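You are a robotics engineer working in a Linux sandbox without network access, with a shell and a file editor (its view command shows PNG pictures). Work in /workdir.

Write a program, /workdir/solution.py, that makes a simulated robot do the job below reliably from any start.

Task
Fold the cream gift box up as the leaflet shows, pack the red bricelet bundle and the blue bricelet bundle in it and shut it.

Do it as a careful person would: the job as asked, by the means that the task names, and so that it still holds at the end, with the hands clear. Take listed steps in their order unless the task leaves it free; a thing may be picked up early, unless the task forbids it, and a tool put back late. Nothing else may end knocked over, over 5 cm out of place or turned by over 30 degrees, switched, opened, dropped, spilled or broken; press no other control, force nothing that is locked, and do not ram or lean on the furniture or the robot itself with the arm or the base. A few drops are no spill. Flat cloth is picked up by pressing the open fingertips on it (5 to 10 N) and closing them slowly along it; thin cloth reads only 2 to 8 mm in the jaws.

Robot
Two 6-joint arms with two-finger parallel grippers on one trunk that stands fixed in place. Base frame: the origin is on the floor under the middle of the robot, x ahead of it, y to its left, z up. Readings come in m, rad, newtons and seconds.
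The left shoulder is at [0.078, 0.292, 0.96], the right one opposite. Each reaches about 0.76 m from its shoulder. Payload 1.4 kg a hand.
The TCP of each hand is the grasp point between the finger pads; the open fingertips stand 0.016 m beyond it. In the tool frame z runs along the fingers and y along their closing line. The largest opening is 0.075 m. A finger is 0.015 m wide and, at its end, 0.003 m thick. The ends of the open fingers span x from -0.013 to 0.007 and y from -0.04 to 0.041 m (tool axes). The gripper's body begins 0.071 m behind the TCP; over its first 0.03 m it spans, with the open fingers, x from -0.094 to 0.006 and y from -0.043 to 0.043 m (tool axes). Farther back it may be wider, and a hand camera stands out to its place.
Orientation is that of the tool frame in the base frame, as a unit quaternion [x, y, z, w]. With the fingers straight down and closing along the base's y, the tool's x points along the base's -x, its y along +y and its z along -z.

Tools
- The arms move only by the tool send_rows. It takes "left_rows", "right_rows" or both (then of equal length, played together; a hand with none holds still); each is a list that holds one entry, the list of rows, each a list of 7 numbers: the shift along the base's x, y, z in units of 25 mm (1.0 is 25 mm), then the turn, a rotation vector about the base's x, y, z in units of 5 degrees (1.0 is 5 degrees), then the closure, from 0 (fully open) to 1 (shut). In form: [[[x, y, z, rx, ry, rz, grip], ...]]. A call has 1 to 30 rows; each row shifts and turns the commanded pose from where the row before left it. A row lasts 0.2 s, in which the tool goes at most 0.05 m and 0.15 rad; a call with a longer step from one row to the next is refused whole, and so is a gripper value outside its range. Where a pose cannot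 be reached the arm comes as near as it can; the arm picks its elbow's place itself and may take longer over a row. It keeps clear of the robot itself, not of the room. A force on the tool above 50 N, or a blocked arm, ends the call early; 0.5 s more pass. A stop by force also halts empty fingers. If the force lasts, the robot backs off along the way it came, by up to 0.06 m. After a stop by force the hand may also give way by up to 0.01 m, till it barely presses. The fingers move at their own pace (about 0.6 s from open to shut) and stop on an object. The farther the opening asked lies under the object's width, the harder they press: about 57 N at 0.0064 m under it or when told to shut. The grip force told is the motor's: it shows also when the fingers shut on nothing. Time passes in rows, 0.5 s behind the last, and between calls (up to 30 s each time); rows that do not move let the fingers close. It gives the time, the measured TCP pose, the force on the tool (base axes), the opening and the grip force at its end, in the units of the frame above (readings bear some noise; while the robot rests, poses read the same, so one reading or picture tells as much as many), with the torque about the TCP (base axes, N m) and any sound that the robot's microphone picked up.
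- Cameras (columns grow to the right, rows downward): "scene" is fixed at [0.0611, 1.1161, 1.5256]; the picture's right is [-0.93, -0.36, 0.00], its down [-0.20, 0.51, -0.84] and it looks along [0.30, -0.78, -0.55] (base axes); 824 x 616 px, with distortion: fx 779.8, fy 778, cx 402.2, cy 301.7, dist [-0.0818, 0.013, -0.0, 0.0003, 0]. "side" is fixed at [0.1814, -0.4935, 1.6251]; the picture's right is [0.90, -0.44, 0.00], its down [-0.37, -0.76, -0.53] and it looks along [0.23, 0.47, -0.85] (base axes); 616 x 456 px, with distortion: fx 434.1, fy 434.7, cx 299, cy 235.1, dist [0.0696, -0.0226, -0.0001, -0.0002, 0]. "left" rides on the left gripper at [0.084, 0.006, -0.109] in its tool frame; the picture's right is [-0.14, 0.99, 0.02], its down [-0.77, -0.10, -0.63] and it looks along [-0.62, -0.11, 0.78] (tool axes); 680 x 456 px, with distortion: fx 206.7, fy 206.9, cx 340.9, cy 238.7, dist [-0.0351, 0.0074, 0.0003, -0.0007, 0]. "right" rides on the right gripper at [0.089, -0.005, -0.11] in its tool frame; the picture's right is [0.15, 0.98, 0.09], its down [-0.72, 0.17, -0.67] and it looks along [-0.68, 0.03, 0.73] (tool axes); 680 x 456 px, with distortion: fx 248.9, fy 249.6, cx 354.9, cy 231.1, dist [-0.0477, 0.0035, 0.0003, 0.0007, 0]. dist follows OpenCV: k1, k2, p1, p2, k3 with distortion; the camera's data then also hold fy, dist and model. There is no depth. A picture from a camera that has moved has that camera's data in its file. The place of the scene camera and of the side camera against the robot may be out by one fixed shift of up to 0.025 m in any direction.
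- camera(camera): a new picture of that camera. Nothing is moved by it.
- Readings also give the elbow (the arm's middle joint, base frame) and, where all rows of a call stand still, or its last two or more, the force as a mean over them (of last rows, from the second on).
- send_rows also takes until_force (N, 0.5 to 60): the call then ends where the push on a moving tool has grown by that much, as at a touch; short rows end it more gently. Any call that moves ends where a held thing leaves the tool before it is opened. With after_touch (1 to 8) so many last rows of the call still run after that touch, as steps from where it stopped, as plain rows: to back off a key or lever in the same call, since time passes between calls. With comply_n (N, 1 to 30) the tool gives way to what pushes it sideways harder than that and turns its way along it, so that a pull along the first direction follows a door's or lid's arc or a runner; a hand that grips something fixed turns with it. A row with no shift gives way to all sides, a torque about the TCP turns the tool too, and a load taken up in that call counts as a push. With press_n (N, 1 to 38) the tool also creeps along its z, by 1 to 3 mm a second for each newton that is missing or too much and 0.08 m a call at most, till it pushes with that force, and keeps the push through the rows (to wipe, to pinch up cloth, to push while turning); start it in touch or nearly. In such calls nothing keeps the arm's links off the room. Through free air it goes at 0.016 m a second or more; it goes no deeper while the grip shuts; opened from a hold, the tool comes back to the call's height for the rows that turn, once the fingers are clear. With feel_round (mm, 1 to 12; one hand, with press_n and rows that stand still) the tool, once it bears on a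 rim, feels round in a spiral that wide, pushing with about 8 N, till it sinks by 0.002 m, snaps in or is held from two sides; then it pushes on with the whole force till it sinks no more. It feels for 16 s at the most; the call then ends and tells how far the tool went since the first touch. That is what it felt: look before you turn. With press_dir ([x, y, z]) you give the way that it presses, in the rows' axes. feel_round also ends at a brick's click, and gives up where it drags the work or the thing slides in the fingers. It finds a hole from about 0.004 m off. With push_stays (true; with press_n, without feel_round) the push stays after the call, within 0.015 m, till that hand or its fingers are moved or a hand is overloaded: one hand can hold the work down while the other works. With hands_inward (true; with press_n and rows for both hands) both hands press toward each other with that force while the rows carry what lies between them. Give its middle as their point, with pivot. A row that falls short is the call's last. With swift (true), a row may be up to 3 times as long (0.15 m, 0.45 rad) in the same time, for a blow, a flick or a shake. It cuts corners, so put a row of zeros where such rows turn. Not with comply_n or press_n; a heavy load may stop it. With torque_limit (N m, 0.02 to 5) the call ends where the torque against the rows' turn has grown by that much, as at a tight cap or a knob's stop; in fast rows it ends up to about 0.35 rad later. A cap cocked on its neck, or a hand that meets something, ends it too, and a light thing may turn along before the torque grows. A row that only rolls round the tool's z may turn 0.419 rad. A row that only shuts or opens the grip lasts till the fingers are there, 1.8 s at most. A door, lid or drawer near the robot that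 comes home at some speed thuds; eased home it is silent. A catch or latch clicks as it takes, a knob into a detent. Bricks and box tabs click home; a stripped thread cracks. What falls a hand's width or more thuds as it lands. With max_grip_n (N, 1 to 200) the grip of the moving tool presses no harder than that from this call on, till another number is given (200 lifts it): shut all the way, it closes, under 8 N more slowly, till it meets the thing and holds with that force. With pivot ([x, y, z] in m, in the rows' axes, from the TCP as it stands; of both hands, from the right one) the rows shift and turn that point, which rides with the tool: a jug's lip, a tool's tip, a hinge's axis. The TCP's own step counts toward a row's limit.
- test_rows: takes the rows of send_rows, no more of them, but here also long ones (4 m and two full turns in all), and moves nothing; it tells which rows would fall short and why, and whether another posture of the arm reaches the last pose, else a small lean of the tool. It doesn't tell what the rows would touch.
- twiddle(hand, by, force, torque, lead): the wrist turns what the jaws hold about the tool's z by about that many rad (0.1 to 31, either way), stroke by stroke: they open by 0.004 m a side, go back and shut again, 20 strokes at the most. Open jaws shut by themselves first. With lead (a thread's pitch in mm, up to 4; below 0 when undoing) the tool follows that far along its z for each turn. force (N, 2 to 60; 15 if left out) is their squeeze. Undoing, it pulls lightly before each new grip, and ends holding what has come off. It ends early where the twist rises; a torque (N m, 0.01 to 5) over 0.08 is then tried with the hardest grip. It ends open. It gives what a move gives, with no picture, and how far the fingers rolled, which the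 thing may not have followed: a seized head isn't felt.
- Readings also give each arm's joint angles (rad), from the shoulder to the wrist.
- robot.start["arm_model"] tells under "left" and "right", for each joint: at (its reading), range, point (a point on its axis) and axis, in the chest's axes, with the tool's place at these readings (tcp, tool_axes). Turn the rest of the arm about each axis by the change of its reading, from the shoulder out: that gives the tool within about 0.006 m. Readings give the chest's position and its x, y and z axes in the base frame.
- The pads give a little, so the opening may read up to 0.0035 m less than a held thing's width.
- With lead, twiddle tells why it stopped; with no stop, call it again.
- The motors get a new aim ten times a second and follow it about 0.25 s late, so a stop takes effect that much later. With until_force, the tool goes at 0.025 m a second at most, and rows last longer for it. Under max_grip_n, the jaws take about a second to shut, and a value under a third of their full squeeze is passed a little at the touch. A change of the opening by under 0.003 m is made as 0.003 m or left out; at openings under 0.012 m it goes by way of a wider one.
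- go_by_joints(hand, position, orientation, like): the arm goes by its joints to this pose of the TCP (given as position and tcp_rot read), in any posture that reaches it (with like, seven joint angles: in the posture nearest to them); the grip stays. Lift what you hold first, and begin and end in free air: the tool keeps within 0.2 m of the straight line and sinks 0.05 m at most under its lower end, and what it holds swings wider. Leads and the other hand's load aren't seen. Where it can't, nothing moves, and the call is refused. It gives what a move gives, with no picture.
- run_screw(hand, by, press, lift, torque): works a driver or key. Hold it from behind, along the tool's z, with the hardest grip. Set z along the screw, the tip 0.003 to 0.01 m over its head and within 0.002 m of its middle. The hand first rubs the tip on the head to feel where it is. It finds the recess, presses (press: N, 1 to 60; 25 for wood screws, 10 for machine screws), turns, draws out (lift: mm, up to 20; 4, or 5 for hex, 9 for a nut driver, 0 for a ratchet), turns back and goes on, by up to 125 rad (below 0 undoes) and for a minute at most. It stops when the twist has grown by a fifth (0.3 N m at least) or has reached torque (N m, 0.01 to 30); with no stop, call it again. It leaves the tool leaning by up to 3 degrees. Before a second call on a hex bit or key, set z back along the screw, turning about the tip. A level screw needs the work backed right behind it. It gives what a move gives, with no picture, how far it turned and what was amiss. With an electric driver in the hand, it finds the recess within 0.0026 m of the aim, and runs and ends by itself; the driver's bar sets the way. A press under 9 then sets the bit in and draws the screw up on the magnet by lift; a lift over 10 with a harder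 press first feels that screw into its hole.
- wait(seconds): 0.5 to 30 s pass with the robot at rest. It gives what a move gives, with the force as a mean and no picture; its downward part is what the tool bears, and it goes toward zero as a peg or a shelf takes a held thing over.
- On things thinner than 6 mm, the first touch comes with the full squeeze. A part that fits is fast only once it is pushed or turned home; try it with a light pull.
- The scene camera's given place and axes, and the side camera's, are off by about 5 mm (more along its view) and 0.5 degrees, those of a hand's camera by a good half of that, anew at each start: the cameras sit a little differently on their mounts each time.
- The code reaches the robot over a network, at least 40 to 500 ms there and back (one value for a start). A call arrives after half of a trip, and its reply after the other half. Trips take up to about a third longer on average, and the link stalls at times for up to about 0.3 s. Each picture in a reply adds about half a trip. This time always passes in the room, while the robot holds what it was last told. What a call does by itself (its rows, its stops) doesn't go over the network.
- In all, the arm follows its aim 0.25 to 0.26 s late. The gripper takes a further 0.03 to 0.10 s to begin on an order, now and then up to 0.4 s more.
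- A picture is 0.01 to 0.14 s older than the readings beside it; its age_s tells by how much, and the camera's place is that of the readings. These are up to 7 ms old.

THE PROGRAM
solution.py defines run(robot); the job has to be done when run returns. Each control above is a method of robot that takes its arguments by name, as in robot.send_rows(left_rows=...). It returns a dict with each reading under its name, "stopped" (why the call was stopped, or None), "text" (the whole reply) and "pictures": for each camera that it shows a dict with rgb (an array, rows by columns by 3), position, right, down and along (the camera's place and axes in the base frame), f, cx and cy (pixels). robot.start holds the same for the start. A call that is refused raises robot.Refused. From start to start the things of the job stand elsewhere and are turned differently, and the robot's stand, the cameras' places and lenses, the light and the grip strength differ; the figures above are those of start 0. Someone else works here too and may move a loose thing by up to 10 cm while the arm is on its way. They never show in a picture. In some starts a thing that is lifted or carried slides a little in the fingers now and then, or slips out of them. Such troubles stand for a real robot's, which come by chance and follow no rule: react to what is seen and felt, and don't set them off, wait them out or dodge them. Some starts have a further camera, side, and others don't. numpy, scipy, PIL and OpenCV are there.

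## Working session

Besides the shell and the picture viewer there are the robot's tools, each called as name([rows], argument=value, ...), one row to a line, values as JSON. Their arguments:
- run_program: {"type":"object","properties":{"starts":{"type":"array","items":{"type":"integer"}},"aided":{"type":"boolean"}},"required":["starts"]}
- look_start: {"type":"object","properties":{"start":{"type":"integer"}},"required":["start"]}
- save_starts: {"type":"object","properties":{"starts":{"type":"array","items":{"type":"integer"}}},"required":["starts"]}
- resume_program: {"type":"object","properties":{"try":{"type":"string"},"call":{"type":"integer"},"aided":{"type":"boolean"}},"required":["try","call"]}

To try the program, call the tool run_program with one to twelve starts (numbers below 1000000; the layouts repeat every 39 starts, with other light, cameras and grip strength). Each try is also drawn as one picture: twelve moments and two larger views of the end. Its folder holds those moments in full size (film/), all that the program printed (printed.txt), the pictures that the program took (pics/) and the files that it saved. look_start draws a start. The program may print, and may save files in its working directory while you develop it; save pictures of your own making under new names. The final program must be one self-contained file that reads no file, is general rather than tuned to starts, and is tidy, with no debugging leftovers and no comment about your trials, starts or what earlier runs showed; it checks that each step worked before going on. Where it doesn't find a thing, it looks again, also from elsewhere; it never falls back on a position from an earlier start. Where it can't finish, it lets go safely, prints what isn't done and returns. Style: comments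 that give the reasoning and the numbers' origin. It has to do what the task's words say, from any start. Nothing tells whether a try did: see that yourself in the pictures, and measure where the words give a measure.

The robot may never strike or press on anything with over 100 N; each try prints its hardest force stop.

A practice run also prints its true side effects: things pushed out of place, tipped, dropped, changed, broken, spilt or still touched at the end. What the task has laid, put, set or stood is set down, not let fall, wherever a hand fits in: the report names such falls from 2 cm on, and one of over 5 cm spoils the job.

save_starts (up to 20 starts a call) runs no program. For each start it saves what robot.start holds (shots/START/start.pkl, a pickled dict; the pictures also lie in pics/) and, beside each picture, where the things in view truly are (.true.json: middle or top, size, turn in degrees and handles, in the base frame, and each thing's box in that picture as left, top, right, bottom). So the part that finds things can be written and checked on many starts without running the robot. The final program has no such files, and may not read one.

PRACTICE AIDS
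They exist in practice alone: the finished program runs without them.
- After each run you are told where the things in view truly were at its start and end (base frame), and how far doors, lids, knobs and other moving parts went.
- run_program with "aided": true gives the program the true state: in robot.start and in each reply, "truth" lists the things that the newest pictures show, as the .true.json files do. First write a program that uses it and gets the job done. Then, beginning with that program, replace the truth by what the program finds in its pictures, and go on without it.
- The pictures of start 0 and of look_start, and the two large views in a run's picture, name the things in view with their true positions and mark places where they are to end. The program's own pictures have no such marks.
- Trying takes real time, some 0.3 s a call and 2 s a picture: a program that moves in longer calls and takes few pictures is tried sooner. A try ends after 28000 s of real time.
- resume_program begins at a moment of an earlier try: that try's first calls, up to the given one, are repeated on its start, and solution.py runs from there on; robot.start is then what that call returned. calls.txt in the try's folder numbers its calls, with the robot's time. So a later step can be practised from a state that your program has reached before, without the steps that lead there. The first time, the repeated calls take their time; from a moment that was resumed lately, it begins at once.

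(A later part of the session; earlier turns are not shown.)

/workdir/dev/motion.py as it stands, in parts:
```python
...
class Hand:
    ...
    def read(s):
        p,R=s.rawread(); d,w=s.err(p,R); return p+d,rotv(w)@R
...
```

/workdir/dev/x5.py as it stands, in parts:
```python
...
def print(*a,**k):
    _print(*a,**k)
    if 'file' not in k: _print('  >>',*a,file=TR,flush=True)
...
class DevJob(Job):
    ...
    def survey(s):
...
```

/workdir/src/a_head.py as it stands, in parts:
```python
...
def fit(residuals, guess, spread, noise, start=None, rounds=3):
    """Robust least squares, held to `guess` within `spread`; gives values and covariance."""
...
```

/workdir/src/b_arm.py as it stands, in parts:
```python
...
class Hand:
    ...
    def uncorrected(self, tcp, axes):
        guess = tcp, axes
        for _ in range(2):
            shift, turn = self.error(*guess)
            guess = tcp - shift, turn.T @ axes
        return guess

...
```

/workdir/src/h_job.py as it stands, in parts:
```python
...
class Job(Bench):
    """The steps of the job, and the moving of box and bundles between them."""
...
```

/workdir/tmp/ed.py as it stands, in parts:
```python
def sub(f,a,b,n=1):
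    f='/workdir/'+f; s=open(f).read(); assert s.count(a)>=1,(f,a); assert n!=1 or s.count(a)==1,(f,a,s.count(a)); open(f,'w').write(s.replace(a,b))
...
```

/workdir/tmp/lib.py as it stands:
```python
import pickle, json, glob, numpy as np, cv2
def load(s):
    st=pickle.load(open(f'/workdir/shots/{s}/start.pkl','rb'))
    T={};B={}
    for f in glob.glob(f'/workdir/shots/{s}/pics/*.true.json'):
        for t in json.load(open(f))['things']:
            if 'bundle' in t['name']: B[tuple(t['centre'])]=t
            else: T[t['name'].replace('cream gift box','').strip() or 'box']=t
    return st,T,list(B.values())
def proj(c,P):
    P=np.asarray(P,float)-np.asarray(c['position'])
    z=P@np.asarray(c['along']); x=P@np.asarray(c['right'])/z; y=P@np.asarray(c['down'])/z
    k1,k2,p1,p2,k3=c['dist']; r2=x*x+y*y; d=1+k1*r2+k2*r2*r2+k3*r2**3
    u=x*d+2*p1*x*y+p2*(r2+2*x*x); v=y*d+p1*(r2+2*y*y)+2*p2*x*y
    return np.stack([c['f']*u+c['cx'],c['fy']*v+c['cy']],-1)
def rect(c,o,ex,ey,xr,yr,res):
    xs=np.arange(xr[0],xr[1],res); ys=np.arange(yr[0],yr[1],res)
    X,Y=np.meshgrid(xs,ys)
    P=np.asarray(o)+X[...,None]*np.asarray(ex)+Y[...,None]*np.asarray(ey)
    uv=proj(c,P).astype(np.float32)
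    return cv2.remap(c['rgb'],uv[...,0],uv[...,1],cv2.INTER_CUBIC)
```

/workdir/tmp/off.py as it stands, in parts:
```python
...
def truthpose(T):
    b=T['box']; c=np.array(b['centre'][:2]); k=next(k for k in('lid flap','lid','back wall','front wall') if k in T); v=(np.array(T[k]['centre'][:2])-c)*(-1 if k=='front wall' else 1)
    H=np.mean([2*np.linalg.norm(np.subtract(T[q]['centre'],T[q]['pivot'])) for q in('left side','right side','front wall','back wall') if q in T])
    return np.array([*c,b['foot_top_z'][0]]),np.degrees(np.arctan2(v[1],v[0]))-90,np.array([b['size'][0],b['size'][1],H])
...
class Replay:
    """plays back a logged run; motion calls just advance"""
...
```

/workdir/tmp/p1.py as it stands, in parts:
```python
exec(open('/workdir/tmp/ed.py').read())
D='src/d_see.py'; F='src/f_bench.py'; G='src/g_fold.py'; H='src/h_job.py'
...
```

```bash
cd /workdir && cat src/a_head.py && cat tmp/sum.py && cat tmp/bl.py && cat dev/x5.py
```

```text
"""Fold the cream gift box, pack the two bricelet bundles in it and shut it."""
import re
from contextlib import suppress
from functools import partial
from itertools import product
from typing import NamedTuple

import cv2
import numpy as np
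from scipy.spatial.transform import Rotation

AHEAD, LEFT, UP = np.eye(3)
NONE = np.zeros(3)


class Setback(Exception):
    """A step did not go as meant; it may be tried again after a new look."""


# --------------------------------------------------------------------------------------
# Geometry. Lengths are in metres, forces in newtons, angles in degrees unless noted.
# --------------------------------------------------------------------------------------

def sin(degrees):
    return np.sin(np.radians(degrees))


def cos(degrees):
    return np.cos(np.radians(degrees))


def norm(vectors):
    return np.linalg.norm(vectors, axis=-1)


def unit(vectors):
    return vectors / np.maximum(norm(vectors), 1e-12)[..., None]


def dot(a, b):
    return np.sum(a * b, axis=-1)


def level(vector):
    return vector * (1 - UP)


def heading(vector):
    return np.degrees(np.arctan2(vector[1], vector[0]))


def wrapped(degrees, period=360):
    return (degrees + period / 2) % period - period / 2


def from_rotvec(radians):
    return Rotation.from_rotvec(radians).as_matrix()


def to_rotvec(matrix):
    return Rotation.from_matrix(matrix).as_rotvec()


def yawed(degrees):
    return from_rotvec(np.multiply.outer(np.radians(degrees), UP))


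def tipped(lean):
    """The turn that leans the vertical along `lean`, by that vector's length in degrees."""
    return from_rotvec(np.radians(np.cross(UP, lean)))


def stance(camera, lean=NONE):
    """Tool axes with the fingers down, the camera on the side `camera`, the wrist leaning."""
    x = unit(level(camera))
    return tipped(lean) @ np.column_stack([x, np.cross(x, UP), -UP])


def span(first, last, step):
    """Even steps from first to last, both included, of at most `step`."""
    return np.linspace(first, last, int(np.ceil(abs(last - first) / step)) + 1)


def fit(residuals, guess, spread, noise, start=None, rounds=3):
    """Robust least squares, held to `guess` within `spread`; gives values and covariance."""
    values = np.array(guess if start is None else start, float)
    spread = np.asarray(spread, float)
    for _ in range(rounds):
        misses = residuals(values)
        slopes = np.array([(residuals(values + nudge) - misses) / nudge.sum()
                           for nudge in np.diag(spread * 1e-3)])
        weighted = slopes / (noise**2 + misses**2 / 4)
        covariance = np.linalg.inv(weighted @ slopes.T + np.diag(spread**-2))
        values = values - covariance @ (weighted @ misses + (values - guess) / spread**2)
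    return values, covariance


# compact summary of traces: python3 tmp/sum.py 080 [081..]
import sys,glob,re
for pat in sys.argv[1:]:
  for d in sorted(glob.glob(f'/workdir/runs/{pat}*')):
    out=[]
    for l in open(d+'/trace.txt'):
        l=l.rstrip(); p=[x.strip() for x in l.split('|')]; w=l.split()
        if l.startswith('=='): out.append(f'[{w[1]}{w[-1]}]')
        elif 'HEARD' in l: out.append('click' if 'click' in l else l.strip())
        elif '>>' in l and 'approached as far' in l: out.append('!!')
        elif w[1:3]==['fix','step'] or w[1:2]==['close'] and len(w[2])<6 and ',' in w[2]: pass
        elif '>>' in l: out.append('!!'+(l.split(': ',1)[-1] if 'short by' not in l else l[l.find('[')+2:][:5]+l[l.find('('):].split(' m and')[0]).replace('not yet as it should be','NY').replace('a move ended early','').replace("the finger has lost the panel's edge",'LOST').replace('the arm would meet the','MEET').strip())
        elif l[:1]!='#': pass
        elif w[1]=='survey': out.append(p[0].split(' ',2)[2])
        elif w[1]=='scoop': out.append('s'+w[3].split('.')[0])
        elif w[1]=='look':
            t=dict(x.split('=') for x in p[1].split()) if len(p)>1 else {}
            e=[f"{k}{v}"+(f"/{t[k]}" if k in t else '') for k,v in (x.split('~') for x in w if '~' in x)]
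            dd=[int(x) for x in p[2].split()[0][1:].split(',')] if len(p)>2 else [0]
            q=float(w[2][1:])
            out.append(' '.join(e+([p[2]] if max(map(abs,dd))>4 else [])+([w[2]] if q<.25 else [])) or '.')
        elif w[1] in('close','grip','rake','packed','slip','fix'): out.append(w[1]+(w[2] if w[2]!='|' else ''))
    t=open(d+'/printed.txt').read()
    print(d.split('/')[-1],' '.join(out),t[t.find('Traceback'):] if 'Error' in t else '')
exec(open('/workdir/tmp/off.py').read())
import re,os
np.set_printoptions(precision=2)
OK=[]
for run in sorted(os.path.basename(r) for r in glob.glob('/workdir/runs/0[789]*')):
    try: L=pickle.load(open(f'/workdir/runs/{run}/log.pkl','rb'))
    except Exception: continue
    rig=Rig(Still(L[0][2])); S={h:Pose(*h.reading(),h.jaws) for h in rig.hands}; good={h:True for h in S}
    for n,(name,kw,r) in enumerate(L):
        if 'left_position' not in r or 'right_position' not in r: continue
        pre={h:h.reading() for h in S}; rig.reply=r
        if name=='go_by_joints':
            h=next(h for h in rig.hands if h.name==kw['hand']); S[h]=Pose(*h.reading(),S[h].jaws); good[h]=True
        if name!='send_rows': continue
        tr=r['stopped'] or ''.join(re.findall(r".*short by.*",r['text'])); last=min(map(int,re.findall(r'row (\d+)',tr)),default=99)
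        for h in rig.hands:
            for w in np.array(kw.get(h.name+'_rows',[[]])[0][:last]): S[h]=Pose(S[h].tcp+w[:3]*.025,from_rotvec(np.radians(w[3:6]*5))@S[h].axes,(1-w[6])*WIDE)
            if not good[h] or h.name+'_rows' not in kw: continue
            p,a=pre[h] if tr else h.reading(); row=[norm(S[h].tcp-p),norm(to_rotvec(S[h].axes@a.T)),*np.abs(h.arm.joints(*S[h][:2])-h.arm.joints(p,a))]
            if 'blocked' in tr and h.name in tr[:60]: print(run,n,h.name,np.array(row).round(3).tolist()); msg=tr
            elif not tr: OK.append(row)
        if tr: good={h:False for h in S}
OK=np.array(OK); print(msg); print(np.sort(OK,axis=0)[[-300,-100,-30,-10,-3,-1]].round(3).tolist())
import copy
USE_TRUTH=True; RESUME='094_start14'; LAST=99; TRIES=6
TR=open('trace.txt','w'); SEEN={}; LOOKS=[]; J=None
_print=print
def print(*a,**k):
    _print(*a,**k)
    if 'file' not in k: _print('  >>',*a,file=TR,flush=True)
def ints(v): return ','.join(str(int(round(x))) for x in np.ravel(v))
def tname(k):
    if isinstance(k,tuple): return ('left ' if k[1]*J.box.way<0 else 'right ')+{'wall':'side','wing':'lid wing'}.get(k[0],k[0])
    return {'front':'front wall','rim':'wall top','inner':'inner wall','back':'back wall','flap':'lid flap'}.get(k,k)
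def short(k): return (('n' if k[1]<0 else 'f')+{'wall':'W','wing':'G','front ear':'FE','back ear':'BE'}[k[0]]) if isinstance(k,tuple) else k
def tfolds(): return {k:SPY.T[tname(k)]['now'] for k in J.box.folds if tname(k) in SPY.T}
def mine(p): return J.g[0]+yawed(J.g[1])@(np.array(p)-J.g[2])
def tpose():
    b=SPY.T['box']; return mine([*b['centre'][:2],J.g[2][2]]),J.box.yaw+wrapped(b['yaw']+J.g[1]-J.box.yaw,180)
def NOTE(tag,*vals):
    t=f'#{SPY.n} {tag} '+' '.join(ints(v) if np.ndim(v) else v if isinstance(v,str) else f'{v:.3g}' for v in vals)
    if SPY.T and J.g:
        f={k:v for k,v in tfolds().items() if abs(v-SEEN.get(k,0))>2}; SEEN.update(f); c,y=tpose()
        t+=' | '+' '.join(f'{short(k)}={v:.0f}' for k,v in f.items())+f" | d{ints(J.box.from_base(c)[:2]*1000)},{y-J.box.yaw:.0f}"+(f" t{SPY.T['box']['tilt']}" if SPY.T['box']['tilt'] else '')
    if tag!='look': t+=' | '+' '.join(ints(h.tip*1000) for h in J.hands)
    print(t,file=TR,flush=True)
class DevJob(Job):
    def look(s,*creases):
        b=s.box; rec=dict(n=SPY.n,centre=b.centre,yaw=b.yaw,folds=dict(b.folds),creases=creases); q=0; V=None
        try: V=Job.look(s,*creases); q=s.clarity
        except Setback:
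            if not(USE_TRUTH and SPY.T): raise
        finally:
            LOOKS.append(rec); ks=dict.fromkeys(k for c in creases for k in c)
            NOTE('look',f'q{q:.2f}',[*b.centre[:2]*1000,b.yaw],*[f'{short(k)}~{b.folds[k]:.0f}' for k in ks])
            if SPY.T: rec.update(tf=tfolds(),tp=tpose())
        if USE_TRUTH and SPY.T:
            b.folds.update(tfolds()); c,y=tpose()
            if norm(c-b.centre)>.005 or abs(y-b.yaw)>2: b.centre,b.yaw=c,y
        return V
    def survey(s):
        if RESUME:
            robot=SPY; fs=[pickle.load(open(f'/workdir/runs/{RESUME}/{f}','rb')) for f in os.listdir(f'/workdir/runs/{RESUME}') if f.startswith('state')]
            d=min(fs,key=lambda d:abs(d['time']-robot.start['time'])); SPY.n=d['n']; s.first=d['index']; SPY.T={**d['T'],**SPY.T} if SPY.T else {}
            restore(s,d); return True
        s.first=0; s.g=None; Job.survey(s); b=s.box
        if SPY.T:
            t=SPY.T['box']; v=np.subtract(SPY.T['lid']['centre'],t['centre']); s.g=(b.centre.copy(),wrapped(b.yaw-heading(v)+90,180),np.array([*t['centre'][:2],t['foot_top_z'][0]]))
            NOTE('survey',b.pattern.size*1000,np.array(t['size'][:2])*1000,*[min(([*(mine(t['centre'])-x.centre)[:2]*1000,wrapped(t['yaw']+J.g[1]-heading(x.along),180)] for t in SPY.B),key=norm) for x in s.bundles.values()])
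        return True
    def list_steps(s):
        S=Job.list_steps(s); F=S[0].act.func.__self__
        for x in S[:s.first]:
            for c in x.creases[:1]: F.felt[list(c)[0]]=1
        return [x._replace(done=lambda:True) if i<s.first else x for i,x in enumerate(S)]
    def do_step(s,P,i,again):
        if i>=LAST or again>=TRIES: raise SystemExit(f'STOP at {i}')
        if not again:
            pickle.dump(dict(snapshot(s),time=s.rig.reply['time'],n=SPY.n,index=i,T=SPY.T),open(f'state{i}.pkl','wb'))
            print(f'== {i} {P.steps[i].name} #{SPY.n}',file=TR)
        return Job.do_step(s,P,i,again)
def main(robot):
    global J
    J=DevJob(robot); J.g=None; J.survey(); F=Folds(J); b=J.box; job=F.wing_job(NEAR); worker,holder=J.hands[job.role],J.hands[1-job.role]; H=job.height
    w=lambda:tfolds()[job.name]; held=-UP*25; holding=False; out=job.crease.out; side=END[job.role]
    def AX(lean,yaw,u): return from_rotvec(np.radians(yaw)*np.cross(side,out))@tipped(out*u)@stance(side,side*lean)
    V=[(d,[(l,y,u)]+([(l,y,8)] if again else [])) for d in (14,) for l,y,u,again in [(24,-6,0,0),(24,-6,3,0),(24,-6,-4,0),(24,-15,4,0),(24,-15,0,0),(24,-30,8,0),(10,-10,0,0),(10,-10,3,0),(10,-10,-4,0),(10,-30,2,0),(24,-6,0,1),(10,-10,0,1),(24,0,8,0),(24,0,3,0),(40,-6,3,0),(0,-6,2,0)]]
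    for down,v in V*2:
        try:
            if not holding: b.centre,b.yaw=tpose()
            F.approach({worker:To(job.crease.at(H+.011,0)+UP*.012,AX(*v[0]),H+.01,finger=out,over=.03 if holding else None)})
            if not holding: F.approach({holder:F.above(job.held,job.holding)}); F.hold(holder,job.held,25); holding=True
            c=F.touch_down(worker,job.crease); toward=level(holder.aim-worker.tip); aside=toward/-(toward@out)+out; A=[]
            lost=lambda:not .55<c.radius(worker.tip)/H<1.2 or c.angle(worker.tip)>60
            def go(p,lift,rows=2,axes=None,lead=5):
                a=c.angle(worker.tip)
                F.together({worker:[To(c.at(H-.002,a+lead),axes,rows=rows,push=c.ray(a+90)*lift+(aside-c.ray(a))*p)],holder:[To(push=held-(aside-out)*(p-4),rows=rows)]}); A.append(f'{w():.0f}')
            F.together({worker:[To(c.at(H-.002,0),push=(aside-out)*3-UP*4.5,rows=8),To(push=(aside-out)*5-UP*6,rows=3),To(push=(aside-out)*12-UP*down,rows=9),To(push=(aside-out)*12-UP*4,rows=6)],holder:[To(rows=11),To(push=held-(aside-out)*4,rows=9),To(push=held-(aside-out)*8,rows=6)]})
            lift=-1.
            while not lost() and w()<4.5 and lift<8: go(12,lift); lift+=.8
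            A.append(f'({c.angle(worker.tip):.0f})')
            for x in v[1:]:
                if not lost(): A.append('r'); go(12,lift-1.3,9,AX(*x),2)
            if not lost(): A.append('p'); go(7,lift-1.3,5,lead=2)
            while not lost() and w()<11.5 and lift<11: go(7,lift); lift+=.7
            print(v,*A,'LOST' if lost() else f'HELD {c.angle(worker.tip):.0f}',f'lift {lift:.1f}',file=TR,flush=True)
            if lost(): F.together({worker:[To(c.at(H+.011,0)+UP*.04,push=NONE,rows=8)],holder:[To(push=held,rows=2)]})
            else: F.together({worker:[To(worker.tip,push=NONE,rows=8),To(worker.tip+out*.015)],holder:[To(push=held,rows=8)]})
            if w()>.7: print('rest',w(),file=TR); worker.move(To(c.at(H-.012,0)+UP*.01,AX(24,0,8),over=.035),To(c.at(H-.012,0),push=-UP*12),To(rows=10),To(c.at(H-.012,0)+UP*.01,push=NONE)); print('rest',w(),file=TR)
            if norm(tpose()[0]-b.centre)>.004: F.withdraw(); holding=False
        except Setback as e: print(v,str(e)[-90:],file=TR); J.rig.free_hands(.87); holding=False
```

```bash
cd /workdir && cat src/d_see.py | sed -n 1,250p; cat tmp/sv.py; cat tmp/off.py
```

```text
# --------------------------------------------------------------------------------------
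# Pictures
# --------------------------------------------------------------------------------------

CELL = 0.004
# The part of the room that the arms reach, as a map with rows along x and columns along y.
MAP = np.stack(np.meshgrid(np.arange(0.04, 0.9, CELL), np.arange(-0.8, 0.8, CELL), [0.0],
                           indexing="ij"), axis=-1)[:, :, 0]


def map_cells(points):
    """Rows and columns of the map for these points."""
    cells = np.rint((points[..., :2] - MAP[0, 0, :2]) / CELL).astype(int)
    return tuple(np.moveaxis(np.clip(cells, 0, np.array(MAP.shape[:2]) - 1), -1, 0))


def sample(image, pixels):
    """The image's values at these pixel positions; 0 outside it."""
    grid = pixels.reshape(len(pixels), -1, 2).astype(np.float32)
    values = cv2.remap(image, grid, None, cv2.INTER_LINEAR)
    return values.reshape(pixels.shape[:-1] + image.shape[2:])


class View:
    """A picture, freed of distortion, with the place of its camera."""

    def __init__(self, rig, name):
        self.name = name
        reply = rig.robot.camera(camera=name)
        rig.reply = {**rig.reply, **reply}
        picture = reply["pictures"][name]
        self.focus = np.array([picture["f"], picture.get("fy", picture["f"])])
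        self.middle = np.array([picture["cx"], picture["cy"]])
        lens = np.vstack([np.c_[np.diag(self.focus), self.middle], UP])
        distortion = np.array(picture.get("dist", np.zeros(5)), float)
        rgb = np.ascontiguousarray(picture["rgb"], np.uint8)
        self.rgb = cv2.undistort(rgb, lens, distortion)
        # On a log scale a step between two things is the same in any light.
        self.log = np.log(self.rgb + np.float32(12))
        self.origin = np.array(picture["position"], float)
        self.axes = Rotation.from_matrix(
            np.column_stack([picture[key] for key in ("right", "down", "along")])).as_matrix()
        self.hand = next((hand for hand in rig.hands if hand.name == name), None)
        if self.hand:
            tcp, axes = self.reading = self.hand.reading()
            self.on_tool = (self.origin - tcp) @ axes, axes.T @ self.axes
            self.place()
        elif name in rig.fixed_cameras:
            self.origin, self.axes = rig.fixed_cameras[name]
        self.clear = self.clear_of(np.vstack([hand.balls() for hand in rig.hands]))
        self.clear *= cv2.undistort(np.ones_like(self.clear), lens, distortion)

    def place(self):
        """Put a hand's camera where it truly was, by what is known of the arm's errors."""
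        tcp, axes = self.hand.corrected(*self.reading)
        self.origin = tcp + axes @ (self.on_tool[0] + self.hand.mount[:3])
        self.axes = axes @ from_rotvec(self.hand.mount[3:]) @ self.on_tool[1]

    def clear_of(self, balls):
        """1 for each pixel that looks past all the balls and the shoulder plate, else 0."""
        rows, columns = self.rgb.shape[:2]
        pixels = np.stack(np.meshgrid(np.arange(1.5, columns, 4), np.arange(1.5, rows, 4)), -1)
        offsets, radii = balls[:, :3] - self.origin, balls[:, 3]
        outside = norm(offsets) > radii + 0.025  # not the camera's own housing
        grazing = np.sqrt(norm(offsets[outside])**2 - radii[outside]**2)
        rays = self.rays(pixels)
        clear = np.all(rays @ offsets[outside].T < grazing, axis=-1)
        enter, leave = np.sort((SHOULDER_PLATE[:, None, None] - self.origin) / (rays + 1e-12), axis=0)
        clear &= np.maximum(enter.max(axis=-1), 0) > leave.min(axis=-1)
        return cv2.resize(clear.astype(np.float32), (columns, rows))

    def rays(self, pixels):
        slopes = (pixels - self.middle) / self.focus
        return unit(slopes @ self.axes[:, :2].T + self.axes[:, 2])

    def project(self, points):
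        local = (points - self.origin) @ self.axes
        return local[..., :2] / np.maximum(local[..., 2:], 1e-3) * self.focus + self.middle

    def shows(self, pixels):
        return sample(self.clear, pixels) > 0.99

    def from_above(self, height):
        """The picture laid on the map at this height, and the cells that it shows."""
        pixels = self.project(MAP + UP * height)
        return sample(self.log, pixels), self.shows(pixels)

    def crossings(self, points, directions):
        """Pixels of points on edges, and the unit steps in the picture across these edges."""
        pixels = self.project(points)
        along = unit(self.project(points + directions * 0.001) - pixels)
        return pixels, along[..., ::-1] * [-1, 1]

    def edge_field(self, blur):
        """For each pixel, how clear an edge runs there (0 to 1), at twice the angle of its step.

        Doubling the angle makes light-to-dark and dark-to-light alike: the shade on a wall
        may be either.
        """
        along_x, along_y = (cv2.Sobel(self.log, cv2.CV_32F, *order, scale=1 / 8)
                            for order in ((1, 0), (0, 1)))
        xx, yy, xy = (cv2.GaussianBlur(dot(a, b), (0, 0), 0.7)
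                      for a, b in ((along_x, along_x), (along_y, along_y), (along_x, along_y)))
        # Grain and wood figure make steps of some 2 % a pixel, edges of 10 % and more.
        field = np.dstack([xx - yy, 2 * xy]) / (xx + yy + 0.08**2)[..., None]
        return cv2.GaussianBlur(field, (0, 0), blur)

    def edge_evidence(self, field, points, directions):
        """How well the picture bears out an edge at each point, and whether it shows the point."""
        pixels, across = self.crossings(points, directions)
        x, y = across[..., 0], across[..., 1]
        shown = self.shows(pixels)
        return dot(sample(field, pixels), np.stack([x * x - y * y, 2 * x * y], -1)) * shown, shown


def slopes_of(image, shown, blur):
    """Steps per cell along x and y in a map, of the shown cells only."""
    inner = cv2.erode(shown.astype(np.uint8), np.ones((3, 3)))
    return [cv2.GaussianBlur((slope.T * inner.T).T, (0, 0), blur)
            for slope in np.gradient(image, axis=(0, 1))]


def blank_scores(view, pattern, height, yaws):
    """For each yaw and map cell: how much of the outline has a step from light to dark on it."""
    image, shown = view.from_above(height)
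    along_x, along_y = slopes_of(image[..., 1], shown, 2.0)
    # Every clear step counts alike, whatever its strength. By Gauss's theorem the sum of the
    # steps round the outline is the sum of their divergence inside it.
    strength = np.hypot(along_x, along_y) + 0.04
    sinks = -np.gradient(along_x / strength, axis=0) - np.gradient(along_y / strength, axis=1)
    reach = int(norm(pattern.outline).max() / CELL) + 2
    girth = norm(pattern.outline - np.roll(pattern.outline, 1, axis=0)).sum() / CELL
    scores = []
    for yaw in yaws:
        shape = np.zeros((2 * reach + 1,) * 2, np.float32)
        corners = (pattern.outline @ yawed(yaw).T)[:, 1::-1] / CELL + reach
        cv2.fillPoly(shape, [np.rint(corners).astype(np.int32)], 1 / girth)
        scores.append(cv2.filter2D(sinks, -1, shape, borderType=cv2.BORDER_CONSTANT))
    return np.array(scores)


def search_blank(views, pattern, height, yaws, slack=0.0, around=None):
    """Place and yaw at which the flat blank best fits these views.

    The views may disagree by `slack`; with `around`, only 6 cm round that place is searched.
    """
    total = 0
    blot = np.ones((2 * int(slack / CELL) + 1,) * 2, np.uint8)
    for view in views:
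        scores = blank_scores(view, pattern, height, yaws)
        total = total + 0.1 * scores + 0.9 * np.array([cv2.dilate(score, blot) for score in scores])
    if around is not None:
        total = total * (norm(MAP - level(around)) < 0.06)
    index, *cell = np.unravel_index(total.argmax(), total.shape)
    return MAP[tuple(cell)] + UP * height, yaws[index]


def nearest_steps(view, points, directions, reach):
    """Along the outline: the strongest step from light to dark within `reach` pixels."""
    pixels, across = view.crossings(points, directions)
    offsets = np.arange(-reach - 2, reach + 2.1, 0.5)
    lines = pixels[:, None] + offsets[:, None] * across[:, None]
    green = sample(view.rgb[..., 1].astype(np.float32), lines)
    shown = view.shows(lines)
    drops = (green[:, :-4] - green[:, 4:]) * (shown[:, :-4] & shown[:, 4:])
    offsets = offsets[2:-2]
    best = 1 + (drops * np.exp(-0.5 * (offsets / reach)**2))[:, 1:-1].argmax(axis=1)
    before, peak, after = (drops[np.arange(len(best)), best + shift] for shift in (-1, 0, 1))
    vertex = np.clip((before - after) / np.minimum(before - 2 * peak + after, -1e-6), -2, 2)
    found = (peak > 0.08 * green[np.arange(len(best)), best]) & (before > 0) & (after > 0)
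    return found, pixels + (offsets[best] + vertex / 4)[:, None] * across, across


class Sighting:
    """How the flat blank lies before one camera, from its outline in that one picture."""

    SPREAD = [0.03] * 3 + [0.06] * 3  # m and rad: how far off an arm's readings may be

    def __init__(self, view, centre, yaw):
        self.view, self.origin, self.axes = view, view.origin, view.axes
        self.centre, self.turn = centre, yawed(yaw)
        self.nudge = np.zeros(6)

    def posed(self, points, nudge):
        return points @ (from_rotvec(nudge[3:]) @ self.turn).T + self.centre + nudge[:3]

    def misses(self, points, nudge):
        pixels = self.view.project(self.posed(points[self.found], nudge))
        return dot(pixels - self.steps[self.found], self.across[self.found])

    def settle(self, points, directions, reaches):
        for reach in reaches:
            posed = self.posed(points, self.nudge)
            self.found, self.steps, self.across = nearest_steps(
                self.view, posed, self.posed(points + directions, self.nudge) - posed, reach)
            self.nudge, self.covariance = fit(lambda nudge: self.misses(points, nudge), np.zeros(6),
                                              self.SPREAD, reach / 5, start=self.nudge)
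        hits = np.sum(np.abs(self.misses(points, self.nudge)) < 1.5)
        shown = self.view.shows(self.view.project(self.posed(points, self.nudge))).sum()
        self.quality = hits / max(shown, 0.5 * len(points))

    def own_size(self, stations, size):
        """Depth and height that suit this picture best; the width sets the scale."""
        def misses(values):
            return self.misses(stations @ Pattern(size[0], *values[6:]).outline, values[:6])
        start = np.r_[self.nudge, size[1:]]
        return np.r_[size[0], fit(misses, start, self.SPREAD + [0.01, 0.005], 1.0)[0][6:]]

    def camera(self, centre, yaw):
        """Place and axes that the camera must have if the blank truly lies so."""
        place, turn = self.in_camera()
        axes = yawed(yaw) @ turn.T
        return centre - axes @ place, axes

    def in_camera(self):
        return ((self.centre + self.nudge[:3] - self.origin) @ self.axes,
                self.axes.T @ from_rotvec(self.nudge[3:]) @ self.turn)


def sight_blank(views, pattern, centre, yaw, resize=True):
    """Sightings of the blank in the views that show it well, and the proportions they agree on."""
    sightings = [Sighting(view, *search_blank([view], pattern, centre[2], yaw + span(-8, 8, 4),
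                                              around=centre)) for view in views]
    stations, directions = edge_stations(pattern.outline)
    for reaches in ((20, 14, 8), (12, 8, 5), (8, 5, 3), (3,)):
        for sighting in sightings:
            sighting.settle(stations @ pattern.outline, directions @ pattern.outline, reaches)
        if resize and len(reaches) > 1:
            best = sorted(sightings, key=lambda s: s.quality)[len(sightings) // 2:]
            pattern = Pattern(*np.median([s.own_size(stations, pattern.size) for s in best], axis=0))
    return [sighting for sighting in sightings if sighting.quality > 0.65], pattern


def find_blank(views):
    """Rough place, yaw and pattern of the flat blank, or None if fewer than three views agree."""
    # An ordinary table's height and a box for 0.12 m biscuits only start the fits off.
    height, size = 0.74, np.array([0.165, 0.175, 0.05])
    rough = search_blank(views, Pattern(*size), height, np.arange(0, 360, 5), slack=0.016)[1]
    best, found = 0, None
    # The blank looks much the same from either end, so both ways round are fitted closely.
    for wider, deeper, turn in product((0.95, 1.05), (0.95, 1.05), (0, 180)):
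        pattern = Pattern(*size * [wider, deeper, 1])
        centre, yaw = search_blank(views, pattern, height, rough + turn + span(-5, 5, 5), slack=0.016)
        sightings, pattern = sight_blank(views, pattern, centre, yaw)
        quality = sum(sighting.quality for sighting in sightings)
        if len(sightings) >= 3 and quality > best:
            best, found = quality, (pattern, centre, yaw)
    return found


# replay surveys offline and cache the table's inputs: python3 tmp/sv.py run...
exec(open('/workdir/tmp/off.py').read())
import os
def NOTE(*a): pass
class Done(Exception): pass
for run in sys.argv[1:]:
  for d in sorted(glob.glob(f'/workdir/runs/{run}*')):
    name=d.split('/')[-1]; s=name.split('start')[1]
    def Table(views,box,places):
        a=[v.from_above(box.centre[2]) for v in views]
        pickle.dump(([(i.astype(np.float16),m) for i,m in a],box.pattern.size,box.centre,box.yaw,box.way,places),open(f'/workdir/tmp/tab{s}.pkl','wb')); raise Done
    try: Job(Replay(name)).survey()
    except Done: print(name,'ok',end='; ')
    except Exception as e: print(name,repr(e))
"""offline helpers"""
import sys,glob,time,pickle,json; sys.path.insert(0,'/workdir/tmp')
from lib import load
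for f in sorted(glob.glob('/workdir/src/[a-y]_*.py')): exec(compile(open(f).read(),f,'exec'))
np.set_printoptions(precision=1,suppress=True,linewidth=200)
def truthpose(T):
    b=T['box']; c=np.array(b['centre'][:2]); k=next(k for k in('lid flap','lid','back wall','front wall') if k in T); v=(np.array(T[k]['centre'][:2])-c)*(-1 if k=='front wall' else 1)
    H=np.mean([2*np.linalg.norm(np.subtract(T[q]['centre'],T[q]['pivot'])) for q in('left side','right side','front wall','back wall') if q in T])
    return np.array([*c,b['foot_top_z'][0]]),np.degrees(np.arctan2(v[1],v[0]))-90,np.array([b['size'][0],b['size'][1],H])
class Still:
    def __init__(s,st): s.start=st
    def camera(s,camera): return s.start
class Replay:
    """plays back a logged run; motion calls just advance"""
    Refused=RuntimeError
    def __init__(s,run):
        s.dir=glob.glob(f'/workdir/runs/{run}')[0]; s.log=pickle.load(open(s.dir+'/log.pkl','rb')); s.start=s.log[0][2]; s.i=0
        s.cams=[i for i,e in enumerate(s.log) if e[0]=='camera']
        fs=sorted((f for f in glob.glob(s.dir+'/pics/*.png')),key=lambda f:int(f.split('/')[-1].split('_')[0])); s.files=dict(zip(s.cams,fs[-len(s.cams):]))
    def send_rows(s,**k):
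        if s.i+1<len(s.log) and s.log[s.i+1][0]!='camera': s.i+=1
        return s.log[s.i][2]
    def camera(s,camera):
        s.i=next(i for i in s.cams if i>s.i); r=dict(s.log[s.i][2]); r['pictures']={camera:dict(r['pictures'][camera],rgb=cv2.imread(s.files[s.i])[...,::-1])}; return r
```

```bash
cd /workdir && python3 tmp/bl.py 2>&1 | tail -30; sed -n 250,264p src/h_job.py
```

```text
071_start9 6 right [0.144, 0.477, 0.071, 0.052, 0.086, 0.29, 0.134, 0.108]
071_start9 45 right [0.161, 0.525, 0.057, 0.009, 0.143, 0.329, 0.021, 0.126]
071_start9 71 left [0.217, 0.68, 0.061, 0.194, 0.09, 0.398, 0.026, 0.061]
071_start9 98 right [0.153, 0.512, 0.0, 0.013, 0.186, 0.269, 0.111, 0.104]
075_start9 63 left [0.142, 0.407, 0.035, 0.165, 0.099, 0.103, 0.189, 0.048]
080_start1 107 left [0.121, 0.32, 0.019, 0.168, 0.082, 0.022, 0.232, 0.052]
090_start24 492 left [0.189, 0.63, 0.058, 0.065, 0.104, 0.414, 0.164, 0.085]
090_start3 489 left [0.192, 0.65, 0.033, 0.068, 0.125, 0.417, 0.155, 0.08]
090_start37 230 right [0.115, 0.471, 0.027, 0.008, 0.101, 0.33, 0.056, 0.063]
090_start4 465 right [0.15, 0.51, 0.05, 0.019, 0.11, 0.333, 0.138, 0.083]
090_start7 491 left [0.158, 0.678, 0.04, 0.034, 0.084, 0.511, 0.096, 0.091]
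090_start7 522 right [0.218, 0.632, 0.023, 0.209, 0.072, 0.332, 0.197, 0.054]
091_start7 199 left [0.083, 0.287, 0.013, 0.042, 0.108, 0.166, 0.171, 0.019]
092_start37 638 right [0.23, 0.662, 0.02, 0.172, 0.123, 0.362, 0.159, 0.07]
094_start14 549 left [0.143, 0.474, 0.035, 0.044, 0.103, 0.288, 0.145, 0.06]
094_start5 225 left [0.252, 0.672, 0.001, 0.234, 0.118, 0.304, 0.2, 0.078]
094_start5 243 left [0.248, 0.664, 0.003, 0.249, 0.087, 0.312, 0.197, 0.073]
094_start5 261 left [0.253, 0.679, 0.011, 0.252, 0.092, 0.317, 0.204, 0.064]
094_start6 246 right [0.258, 0.72, 0.001, 0.252, 0.088, 0.371, 0.176, 0.078]
094_start6 263 right [0.264, 0.739, 0.009, 0.257, 0.093, 0.379, 0.185, 0.071]
094_start6 280 right [0.262, 0.732, 0.011, 0.26, 0.088, 0.371, 0.185, 0.07]
094_start6 297 right [0.261, 0.741, 0.017, 0.25, 0.092, 0.386, 0.191, 0.068]
094_start6 314 right [0.264, 0.739, 0.015, 0.256, 0.1, 0.37, 0.19, 0.07]
094_start6 331 right [0.263, 0.735, 0.008, 0.248, 0.105, 0.372, 0.178, 0.074]
096_start14 115 left [0.105, 0.325, 0.064, 0.068, 0.118, 0.255, 0.116, 0.083]
stopped in row 21 (left hand): the arm was blocked (arm near the other arm); the commanded pose is now the measured one
[[0.189, 0.565, 0.055, 0.191, 0.11, 0.352, 0.335, 0.07], [0.207, 0.598, 0.065, 0.2, 0.121, 0.394, 0.362, 0.078], [0.215, 0.633, 0.075, 0.211, 0.134, 0.412, 0.377, 0.088], [0.221, 0.653, 0.078, 0.212, 0.149, 0.425, 0.397, 0.119], [0.233, 0.671, 0.096, 0.219, 0.214, 0.494, 0.432, 0.155], [0.236, 0.676, 0.132, 0.226, 0.287, 0.5, 0.444, 0.249]]
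            place, seen = bundle.centre, None
            hand = self.nearer_hand(place)
            self.stand_back(but=hand)
            strain, axes = self.gripping(hand, bundle)
            if strain > 1.2 and not self.in_tray(place):
                place = self.nudge(hand, bundle)
                continue
            grip = place + UP * GRIP_HEIGHT
            hand.move(To(grip + UP * 0.07, axes, WIDE, over=grip[2] + HIGH, finger=NONE), To(rows=1), speed=0.15)
            # It may have been moved while the hand was on its way.
            seen = see_bundle(View(self.rig, hand.name), colour, place)
            NOTE("close", *([(seen.centre - place)[:2] * 1000] if seen else []))
            if not seen or norm(seen.centre - place) > 0.007 or abs(seen.along @ bundle.along) < cos(7):
                continue
            hand.move(To(jaws=BUNDLE_WIDTH + 0.016 if self.in_tray(place) else WIDE), To(grip), speed=0.06)
```

```bash
cd /workdir && cat > tmp/c20.py <<'E'
exec(open('/workdir/tmp/off.py').read())
def NOTE(*a): pass
sb=sight_blank
def sight_blank(views,pattern,centre,yaw,resize=True):
    s,p=sb(views,pattern,centre,yaw,resize)
    print(len(views),(centre*1000).round(),yaw,(p.size*1000).round(),' '.join(f"{v.name[0]}{next((x.quality for x in s if x.view is v),0):.2f}" for v in views))
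    return s,p
R=Replay(sys.argv[1]); T={t['name']:t for t in R.start['truth']} if isinstance(R.start.get('truth'),list) else None
try: print(truthpose(T))
except Exception as e: print(e, type(R.start.get('truth')))
try: Job(R).survey()
except Exception as e: print(repr(e))
E
python3 tmp/c20.py 094_start20; ls runs/094_start20/pics | head -40
```

```text
'box' <class 'list'>
12 [364. 216. 740.] 200.0 [157. 176.  46.] s1.00 s0.98 l0.00 l1.00 l0.97 l0.98 l0.98 r0.00 r0.00 r0.98 r0.93 r0.00
12 [408.  76. 740.] 380.0 [157. 161.  46.] s0.00 s0.00 l0.00 l0.00 l0.00 l0.00 l0.00 r0.00 r0.00 r0.00 r0.00 r0.00
12 [356. 212. 740.] 205.0 [157. 177.  46.] s1.00 s0.98 l0.00 l0.99 l0.97 l0.98 l0.96 r0.00 r0.00 r0.97 r0.94 r0.00
12 [404.  64. 740.] 380.0 [157. 187.  45.] s0.00 s0.00 l0.00 l0.00 l0.00 l0.00 l0.00 r0.00 r0.00 r0.00 r0.00 r0.00
12 [352. 204. 740.] 205.0 [173. 193.  51.] s1.00 s0.99 l0.00 l0.98 l0.96 l0.98 l0.97 r0.00 r0.00 r0.98 r0.92 r0.78
12 [396.  76. 740.] 380.0 [173. 158.  45.] s0.00 s0.00 l0.00 l0.00 l0.00 l0.00 l0.00 r0.00 r0.00 r0.00 r0.00 r0.00
12 [348. 208. 740.] 200.0 [173. 193.  51.] s0.99 s0.99 l0.00 l0.97 l0.95 l0.99 l0.97 r0.00 r0.00 r0.99 r0.93 r0.00
12 [396.  64. 740.] 380.0 [173. 176.  49.] s0.00 s0.00 l0.00 l0.00 l0.00 l0.00 l0.00 r0.00 r0.00 r0.00 r0.00 r0.00
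28 [352. 204. 740.] 205.0 [173. 198.  53.] l0.00 l0.97 l0.98 l0.00 l0.92 r0.00 r0.00 r0.99 r0.00 r0.00 l0.94 l0.99 l0.97 l0.82 l0.78 l0.97 l0.00 l0.96 l0.00 r0.00 r0.98 r0.00 r0.00 r0.00 r0.97 r0.00 r0.65 r0.00
Setback('too few pictures show the blank at one place')
000_left.json
000_left.png
000_right.json
000_right.png
000_scene.json
000_scene.png
000_side.json
000_side.png
003_scene.json
003_scene.png
004_side.json
004_side.png
006_left.json
006_left.png
009_left.json
009_left.png
011_left.json
011_left.png
014_left.json
014_left.png
016_left.json
016_left.png
020_right.json
020_right.png
023_right.json
023_right.png
025_right.json
025_right.png
028_right.json
028_right.png
030_right.json
030_right.png
035_left.json
035_left.png
037_left.json
037_left.png
040_left.json
040_left.png
042_left.json
042_left.png
```

```bash
cd /workdir && sed -n 250,348p src/d_see.py; python3 - <<'E'
import cv2,glob,numpy as np
fs=sorted(glob.glob('/workdir/runs/094_start20/pics/*right.png'))[1:15]
fs=['/workdir/runs/094_start20/pics/003_scene.png']+fs
ims=[cv2.resize(cv2.imread(f),(340,228)) for f in fs]+[np.zeros((228,340,3),np.uint8)]
cv2.imwrite('/workdir/tmp/m.png',np.vstack([np.hstack(ims[i:i+4]) for i in range(0,16,4)]))
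import pickle
L=pickle.load(open('/workdir/runs/094_start20/log.pkl','rb'))
print([ (t['name'],t.get('size'),t.get('centre')) for t in L[0][2]['truth'] if 'box' in t['name']][:1])
E
```

```text
def calibrate(hands, sightings, centre, yaw):
    """Fit the arms' errors so that all sightings put the blank at one place on a level table.

    Gives that place, the yaw, the blank's true scale and how far the sightings still scatter.
    """
    # The task's figures: arms off by degrees and millimetres, cameras by 3 mm and 0.3 degrees.
    spread = [0.04] * 6 + [0.015] * 3 + [0.01] * 3 + [0.003] * 3 + [0.005] * 3
    spread = np.r_[0.05, 0.05, 0.05, 10, 0.1, spread, spread]
    # What this model of an arm cannot explain: 1.5 mm and 0.3 degrees.
    floor = np.diag([0.0015] * 3 + [0.005] * 3)**2
    weights = [np.linalg.cholesky(np.linalg.inv(s.covariance + floor)).T for s in sightings]

    def disagreements(values):
        for hand, own in zip(hands, values[5:].reshape(2, -1)):
            hand.flaws, hand.mount = own[:12], own[12:]
        rows = []
        for sighting in sightings:
            view = sighting.view
            view.place()
            place, turn = sighting.in_camera()
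            rows.append(np.r_[view.origin + view.axes @ place * values[4] - values[:3],
                              to_rotvec(view.axes @ turn @ yawed(-values[3]))])
        return np.array(rows)

    values, _ = fit(lambda values: np.einsum("nij,nj->ni", weights, disagreements(values)).ravel(),
                    np.r_[centre, yaw, 1, np.zeros(36)], spread, 1.0, rounds=12)
    return values[:3], values[3], values[4], np.median(norm(disagreements(values)[:, :3]))


class Tracker:
    """Fits the model of the partly folded box to the edges in a few pictures."""

    def __init__(self, box, views):
        self.box, self.views = box, views
        self.sharp = [view.edge_field(1.2) for view in views]
        self.soft = [view.edge_field(3.0) for view in views]

    def shift(self, reach, swing, step):
        """Move the model to the best place within `reach` and the best yaw within `swing`."""
        box = self.box
        frames = box.frames(box.folds)
        points, directions = box.edges(frames)
        seen = [box.in_sight(frames, points, box.from_base(view.origin)) for view in self.views]
        fields, every = (self.soft, 3) if step > 0.003 else (self.sharp, 1)
        # Turning about the middle of the edges, which lie up to 0.2 m from it.
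        middle = level(points[0].mean(axis=0))
        places = box.to_base(middle) + np.array(list(product(*[span(-reach, reach, step)] * 2, [0])))
        yaws = box.yaw + span(-swing, swing, np.degrees(step / 0.2))
        scores = np.array([sum(
            view.edge_evidence(field, places[:, None] + (points[own][::every] - middle) @ axes.T,
                               directions[own][::every] @ axes.T)[0].sum(axis=1)
            for view, field, own in zip(self.views, fields, seen)) for axes in box.axes_at(yaws)])
        yaw, place = np.unravel_index(scores.argmax(), scores.shape)
        box.yaw = yaws[yaw]
        box.centre = places[place] - box.axes @ middle

    def evidence(self, folds):
        """Summed evidence, and number of edge points in sight, for each set of folds."""
        box = self.box
        frames = box.frames({**box.folds, **folds})
        points, directions = box.edges(frames)
        moving = np.ptp(points, axis=0).max(axis=-1) > 0.004
        total = count = 0
        for view, field in zip(self.views, self.sharp):
            placed, along = box.to_base(points), directions @ box.axes.T
            evidence, shown = view.edge_evidence(field, placed, along)
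            seen = shown & box.in_sight(frames, points, box.from_base(view.origin))
            # An edge in the picture that a resting panel accounts for says nothing of a moving one.
            resting = ~moving & seen.any(axis=0)
            ends = placed[0, resting, None] + along[0, resting, None] * [[-0.006], [0.006]]
            taken = cv2.polylines(np.zeros_like(view.clear), list(view.project(ends).round().astype(np.int32)),
                                  False, 1, 4)
            seen &= ~moving | (sample(taken, view.project(placed)) < 0.5)
            total, count = total + (evidence * seen).sum(axis=1), count + seen.sum(axis=1)
        return total, count

    def bend(self, choices):
        """Set these creases to the best combination of the angles offered for them."""
        grids = np.meshgrid(*choices.values())
        folds = {name: grid.ravel() for name, grid in zip(choices, grids)}
        total, count = self.evidence(folds)
        # An edge that ought to show but does not counts against; a hidden one says nothing.
        # Where the pictures leave it open, the angles that are expected win.
        unexpected = sum((angles - self.box.folds[name])**2 for name, angles in folds.items())
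        best = np.argmax(total - 0.12 * count + 2 * np.exp(-unexpected / 20**2))
        self.box.folds.update({name: angles[best] for name, angles in folds.items()})

    def follow(self, reach, swing, creases):
        """Fit place and creases from coarse to fine. Gives how clearly the pictures bear them out."""
        self.shift(reach, swing, 0.005)
        for step in (0.002, 0.0007):
            self.shift(3 * step, np.degrees(3 * step / 0.2), step)
            for choices in creases:
                self.bend(choices)
        total, count = self.evidence({})
        return total[0] / max(count[0], 200)


[('cream gift box', [0.153, 0.173, 0.003], [0.368, 0.206, 0.736])]
```

View /workdir/tmp/m.png

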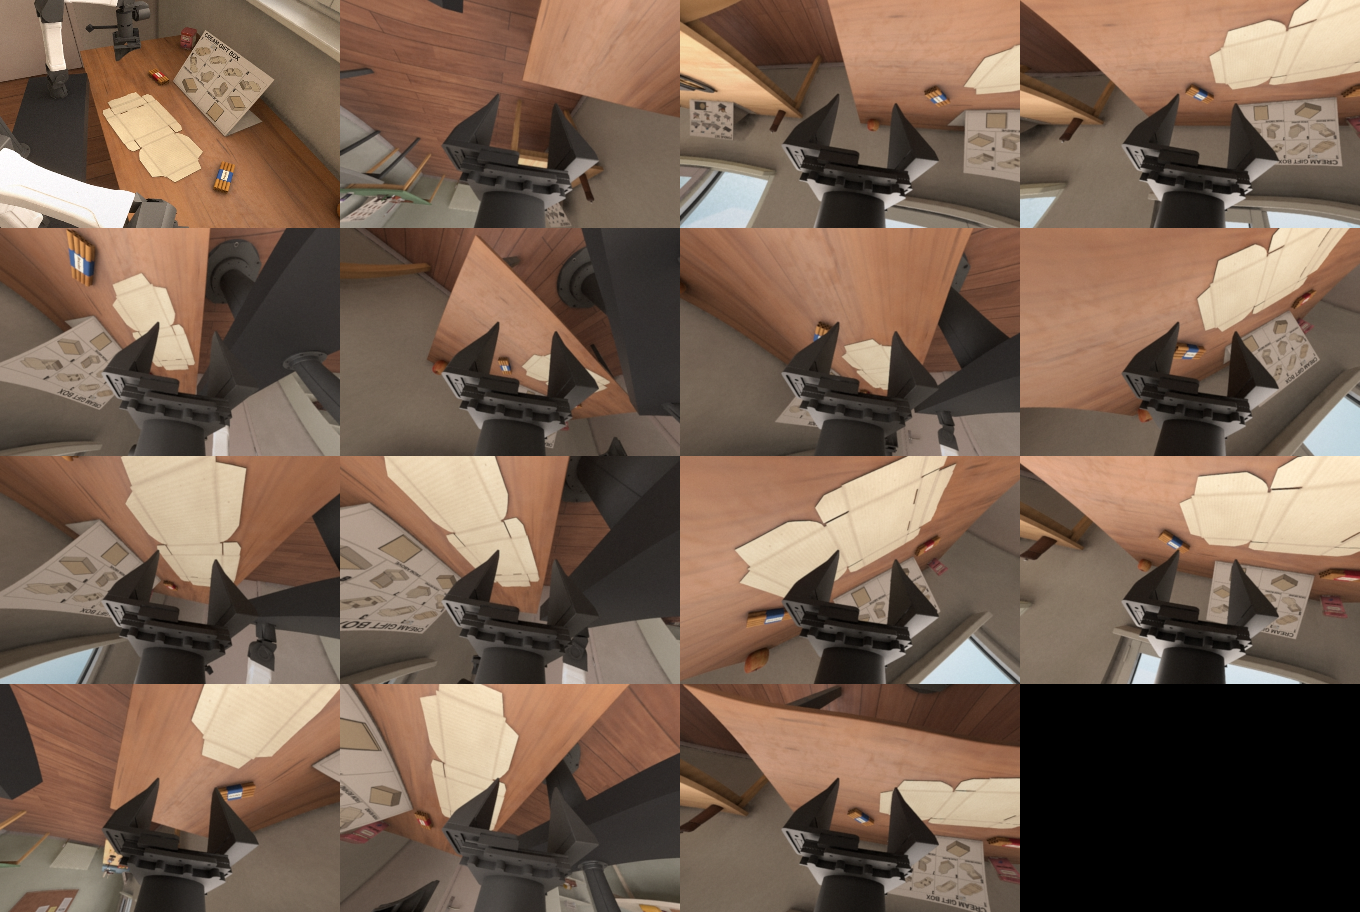

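```bash
cd /workdir && python3 - <<'E'
exec(open('/workdir/tmp/ed.py').read())
sub('f_bench','''        for _ in range(2):
            sightings, pattern = sight_blank(views, pattern, centre, yaw)
            if any(sum(s.view.hand is hand for s in sightings) < 7 for hand in rig.hands):''','''        # As the blank's size and the arms' errors become known, more pictures come to fit.
        for least in (2, 4, 6):
            sightings, pattern = sight_blank(views, pattern, centre, yaw)
            if any(sum(s.view.hand is hand for s in sightings) < least for hand in rig.hands):''')
E
cat tmp/ed.py; time python3 tmp/c20.py 094_start20 | tail -6
```

```text
def sub(f,a,b,n=1):
    f='/workdir/'+f; s=open(f).read(); assert s.count(a)>=1,(f,a); assert n!=1 or s.count(a)==1,(f,a,s.count(a)); open(f,'w').write(s.replace(a,b))
def between(f,a,b,new):
    """replace from the start of a up to (not including) b"""
    f='/workdir/'+f; s=open(f).read(); assert s.count(a)==1,(f,a,s.count(a)); i=s.index(a); j=s.index(b,i+len(a)) if b else len(s); open(f,'w').write(s[:i]+new+s[j:])
12 [352. 204. 740.] 205.0 [173. 193.  51.] s1.00 s0.99 l0.00 l0.98 l0.96 l0.98 l0.97 r0.00 r0.00 r0.98 r0.92 r0.78
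12 [396.  76. 740.] 380.0 [173. 158.  45.] s0.00 s0.00 l0.00 l0.00 l0.00 l0.00 l0.00 r0.00 r0.00 r0.00 r0.00 r0.00
12 [348. 208. 740.] 200.0 [173. 193.  51.] s0.99 s0.99 l0.00 l0.97 l0.95 l0.99 l0.97 r0.00 r0.00 r0.99 r0.93 r0.00
12 [396.  64. 740.] 380.0 [173. 176.  49.] s0.00 s0.00 l0.00 l0.00 l0.00 l0.00 l0.00 r0.00 r0.00 r0.00 r0.00 r0.00
28 [352. 204. 740.] 205.0 [173. 198.  53.] l0.00 l0.97 l0.98 l0.00 l0.92 r0.00 r0.00 r0.99 r0.00 r0.00 l0.94 l0.99 l0.97 l0.82 l0.78 l0.97 l0.00 l0.96 l0.00 r0.00 r0.98 r0.00 r0.00 r0.00 r0.97 r0.00 r0.65 r0.00
Setback('too few pictures show the blank at one place')Traceback (most recent call last):
  File "<stdin>", line 2, in <module>
  File "<string>", line 2, in sub
FileNotFoundError: [Errno 2] No such file or directory: '/workdir/f_bench'

real	0m15.449s
user	0m15.176s
sys	0m0.438s
```

```bash
cd /workdir && cat > tmp/ed.py <<'E'
def _p(f): return '/workdir/'+(f if '/' in f else f'src/{f}.py')
def sub(f,a,b,n=1):
    f=_p(f); s=open(f).read(); assert s.count(a)>=1,(f,a); assert n!=1 or s.count(a)==1,(f,a,s.count(a)); open(f,'w').write(s.replace(a,b))
def between(f,a,b,new):
    """replace from the start of a up to (not including) b"""
    f=_p(f); s=open(f).read(); assert s.count(a)==1,(f,a,s.count(a)); i=s.index(a); j=s.index(b,i+len(a)) if b else len(s); open(f,'w').write(s[:i]+new+s[j:])
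E
python3 - <<'E'
exec(open('/workdir/tmp/ed.py').read())
sub('f_bench','''        for _ in range(2):
            sightings, pattern = sight_blank(views, pattern, centre, yaw)
            if any(sum(s.view.hand is hand for s in sightings) < 7 for hand in rig.hands):''','''        # As the blank's size and the arms' errors become known, more pictures come to fit.
        for least in (2, 4, 6):
            sightings, pattern = sight_blank(views, pattern, centre, yaw)
            if any(sum(s.view.hand is hand for s in sightings) < least for hand in rig.hands):''')
E
time python3 tmp/c20.py 094_start20 | tail -5
```

```text
28 [352. 204. 740.] 205.0 [173. 198.  53.] l0.00 l0.97 l0.98 l0.00 l0.92 r0.00 r0.00 r0.99 r0.00 r0.00 l0.94 l0.99 l0.97 l0.82 l0.78 l0.97 l0.00 l0.96 l0.00 r0.00 r0.98 r0.00 r0.00 r0.00 r0.97 r0.00 r0.65 r0.00
28 [372. 203. 753.] 204.12954390850763 [150. 170.  45.] l0.00 l0.95 l0.97 l0.98 l0.94 r0.00 r0.00 r0.98 r0.93 r0.76 l0.93 l0.99 l0.93 l0.81 l0.74 l0.98 l0.96 l0.96 l0.96 r0.00 r0.98 r0.99 r0.99 r0.00 r0.97 r0.00 r0.00 r0.98
28 [367. 206. 737.] 203.4081095665817 [153. 174.  46.] l0.00 l0.95 l0.97 l0.99 l0.91 r0.00 r0.00 r0.98 r0.94 r0.75 l0.93 l0.99 l0.94 l0.82 l0.75 l0.98 l0.96 l0.95 l0.96 r0.00 r0.98 r0.97 r0.99 r0.97 r0.98 r0.00 r0.98 r0.99
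2 [367. 206. 735.] 203.37958938566373 [151. 172.  46.] s0.99 s0.98
KeyError('left')
real	0m27.253s
user	0m26.857s
sys	0m0.509s
```

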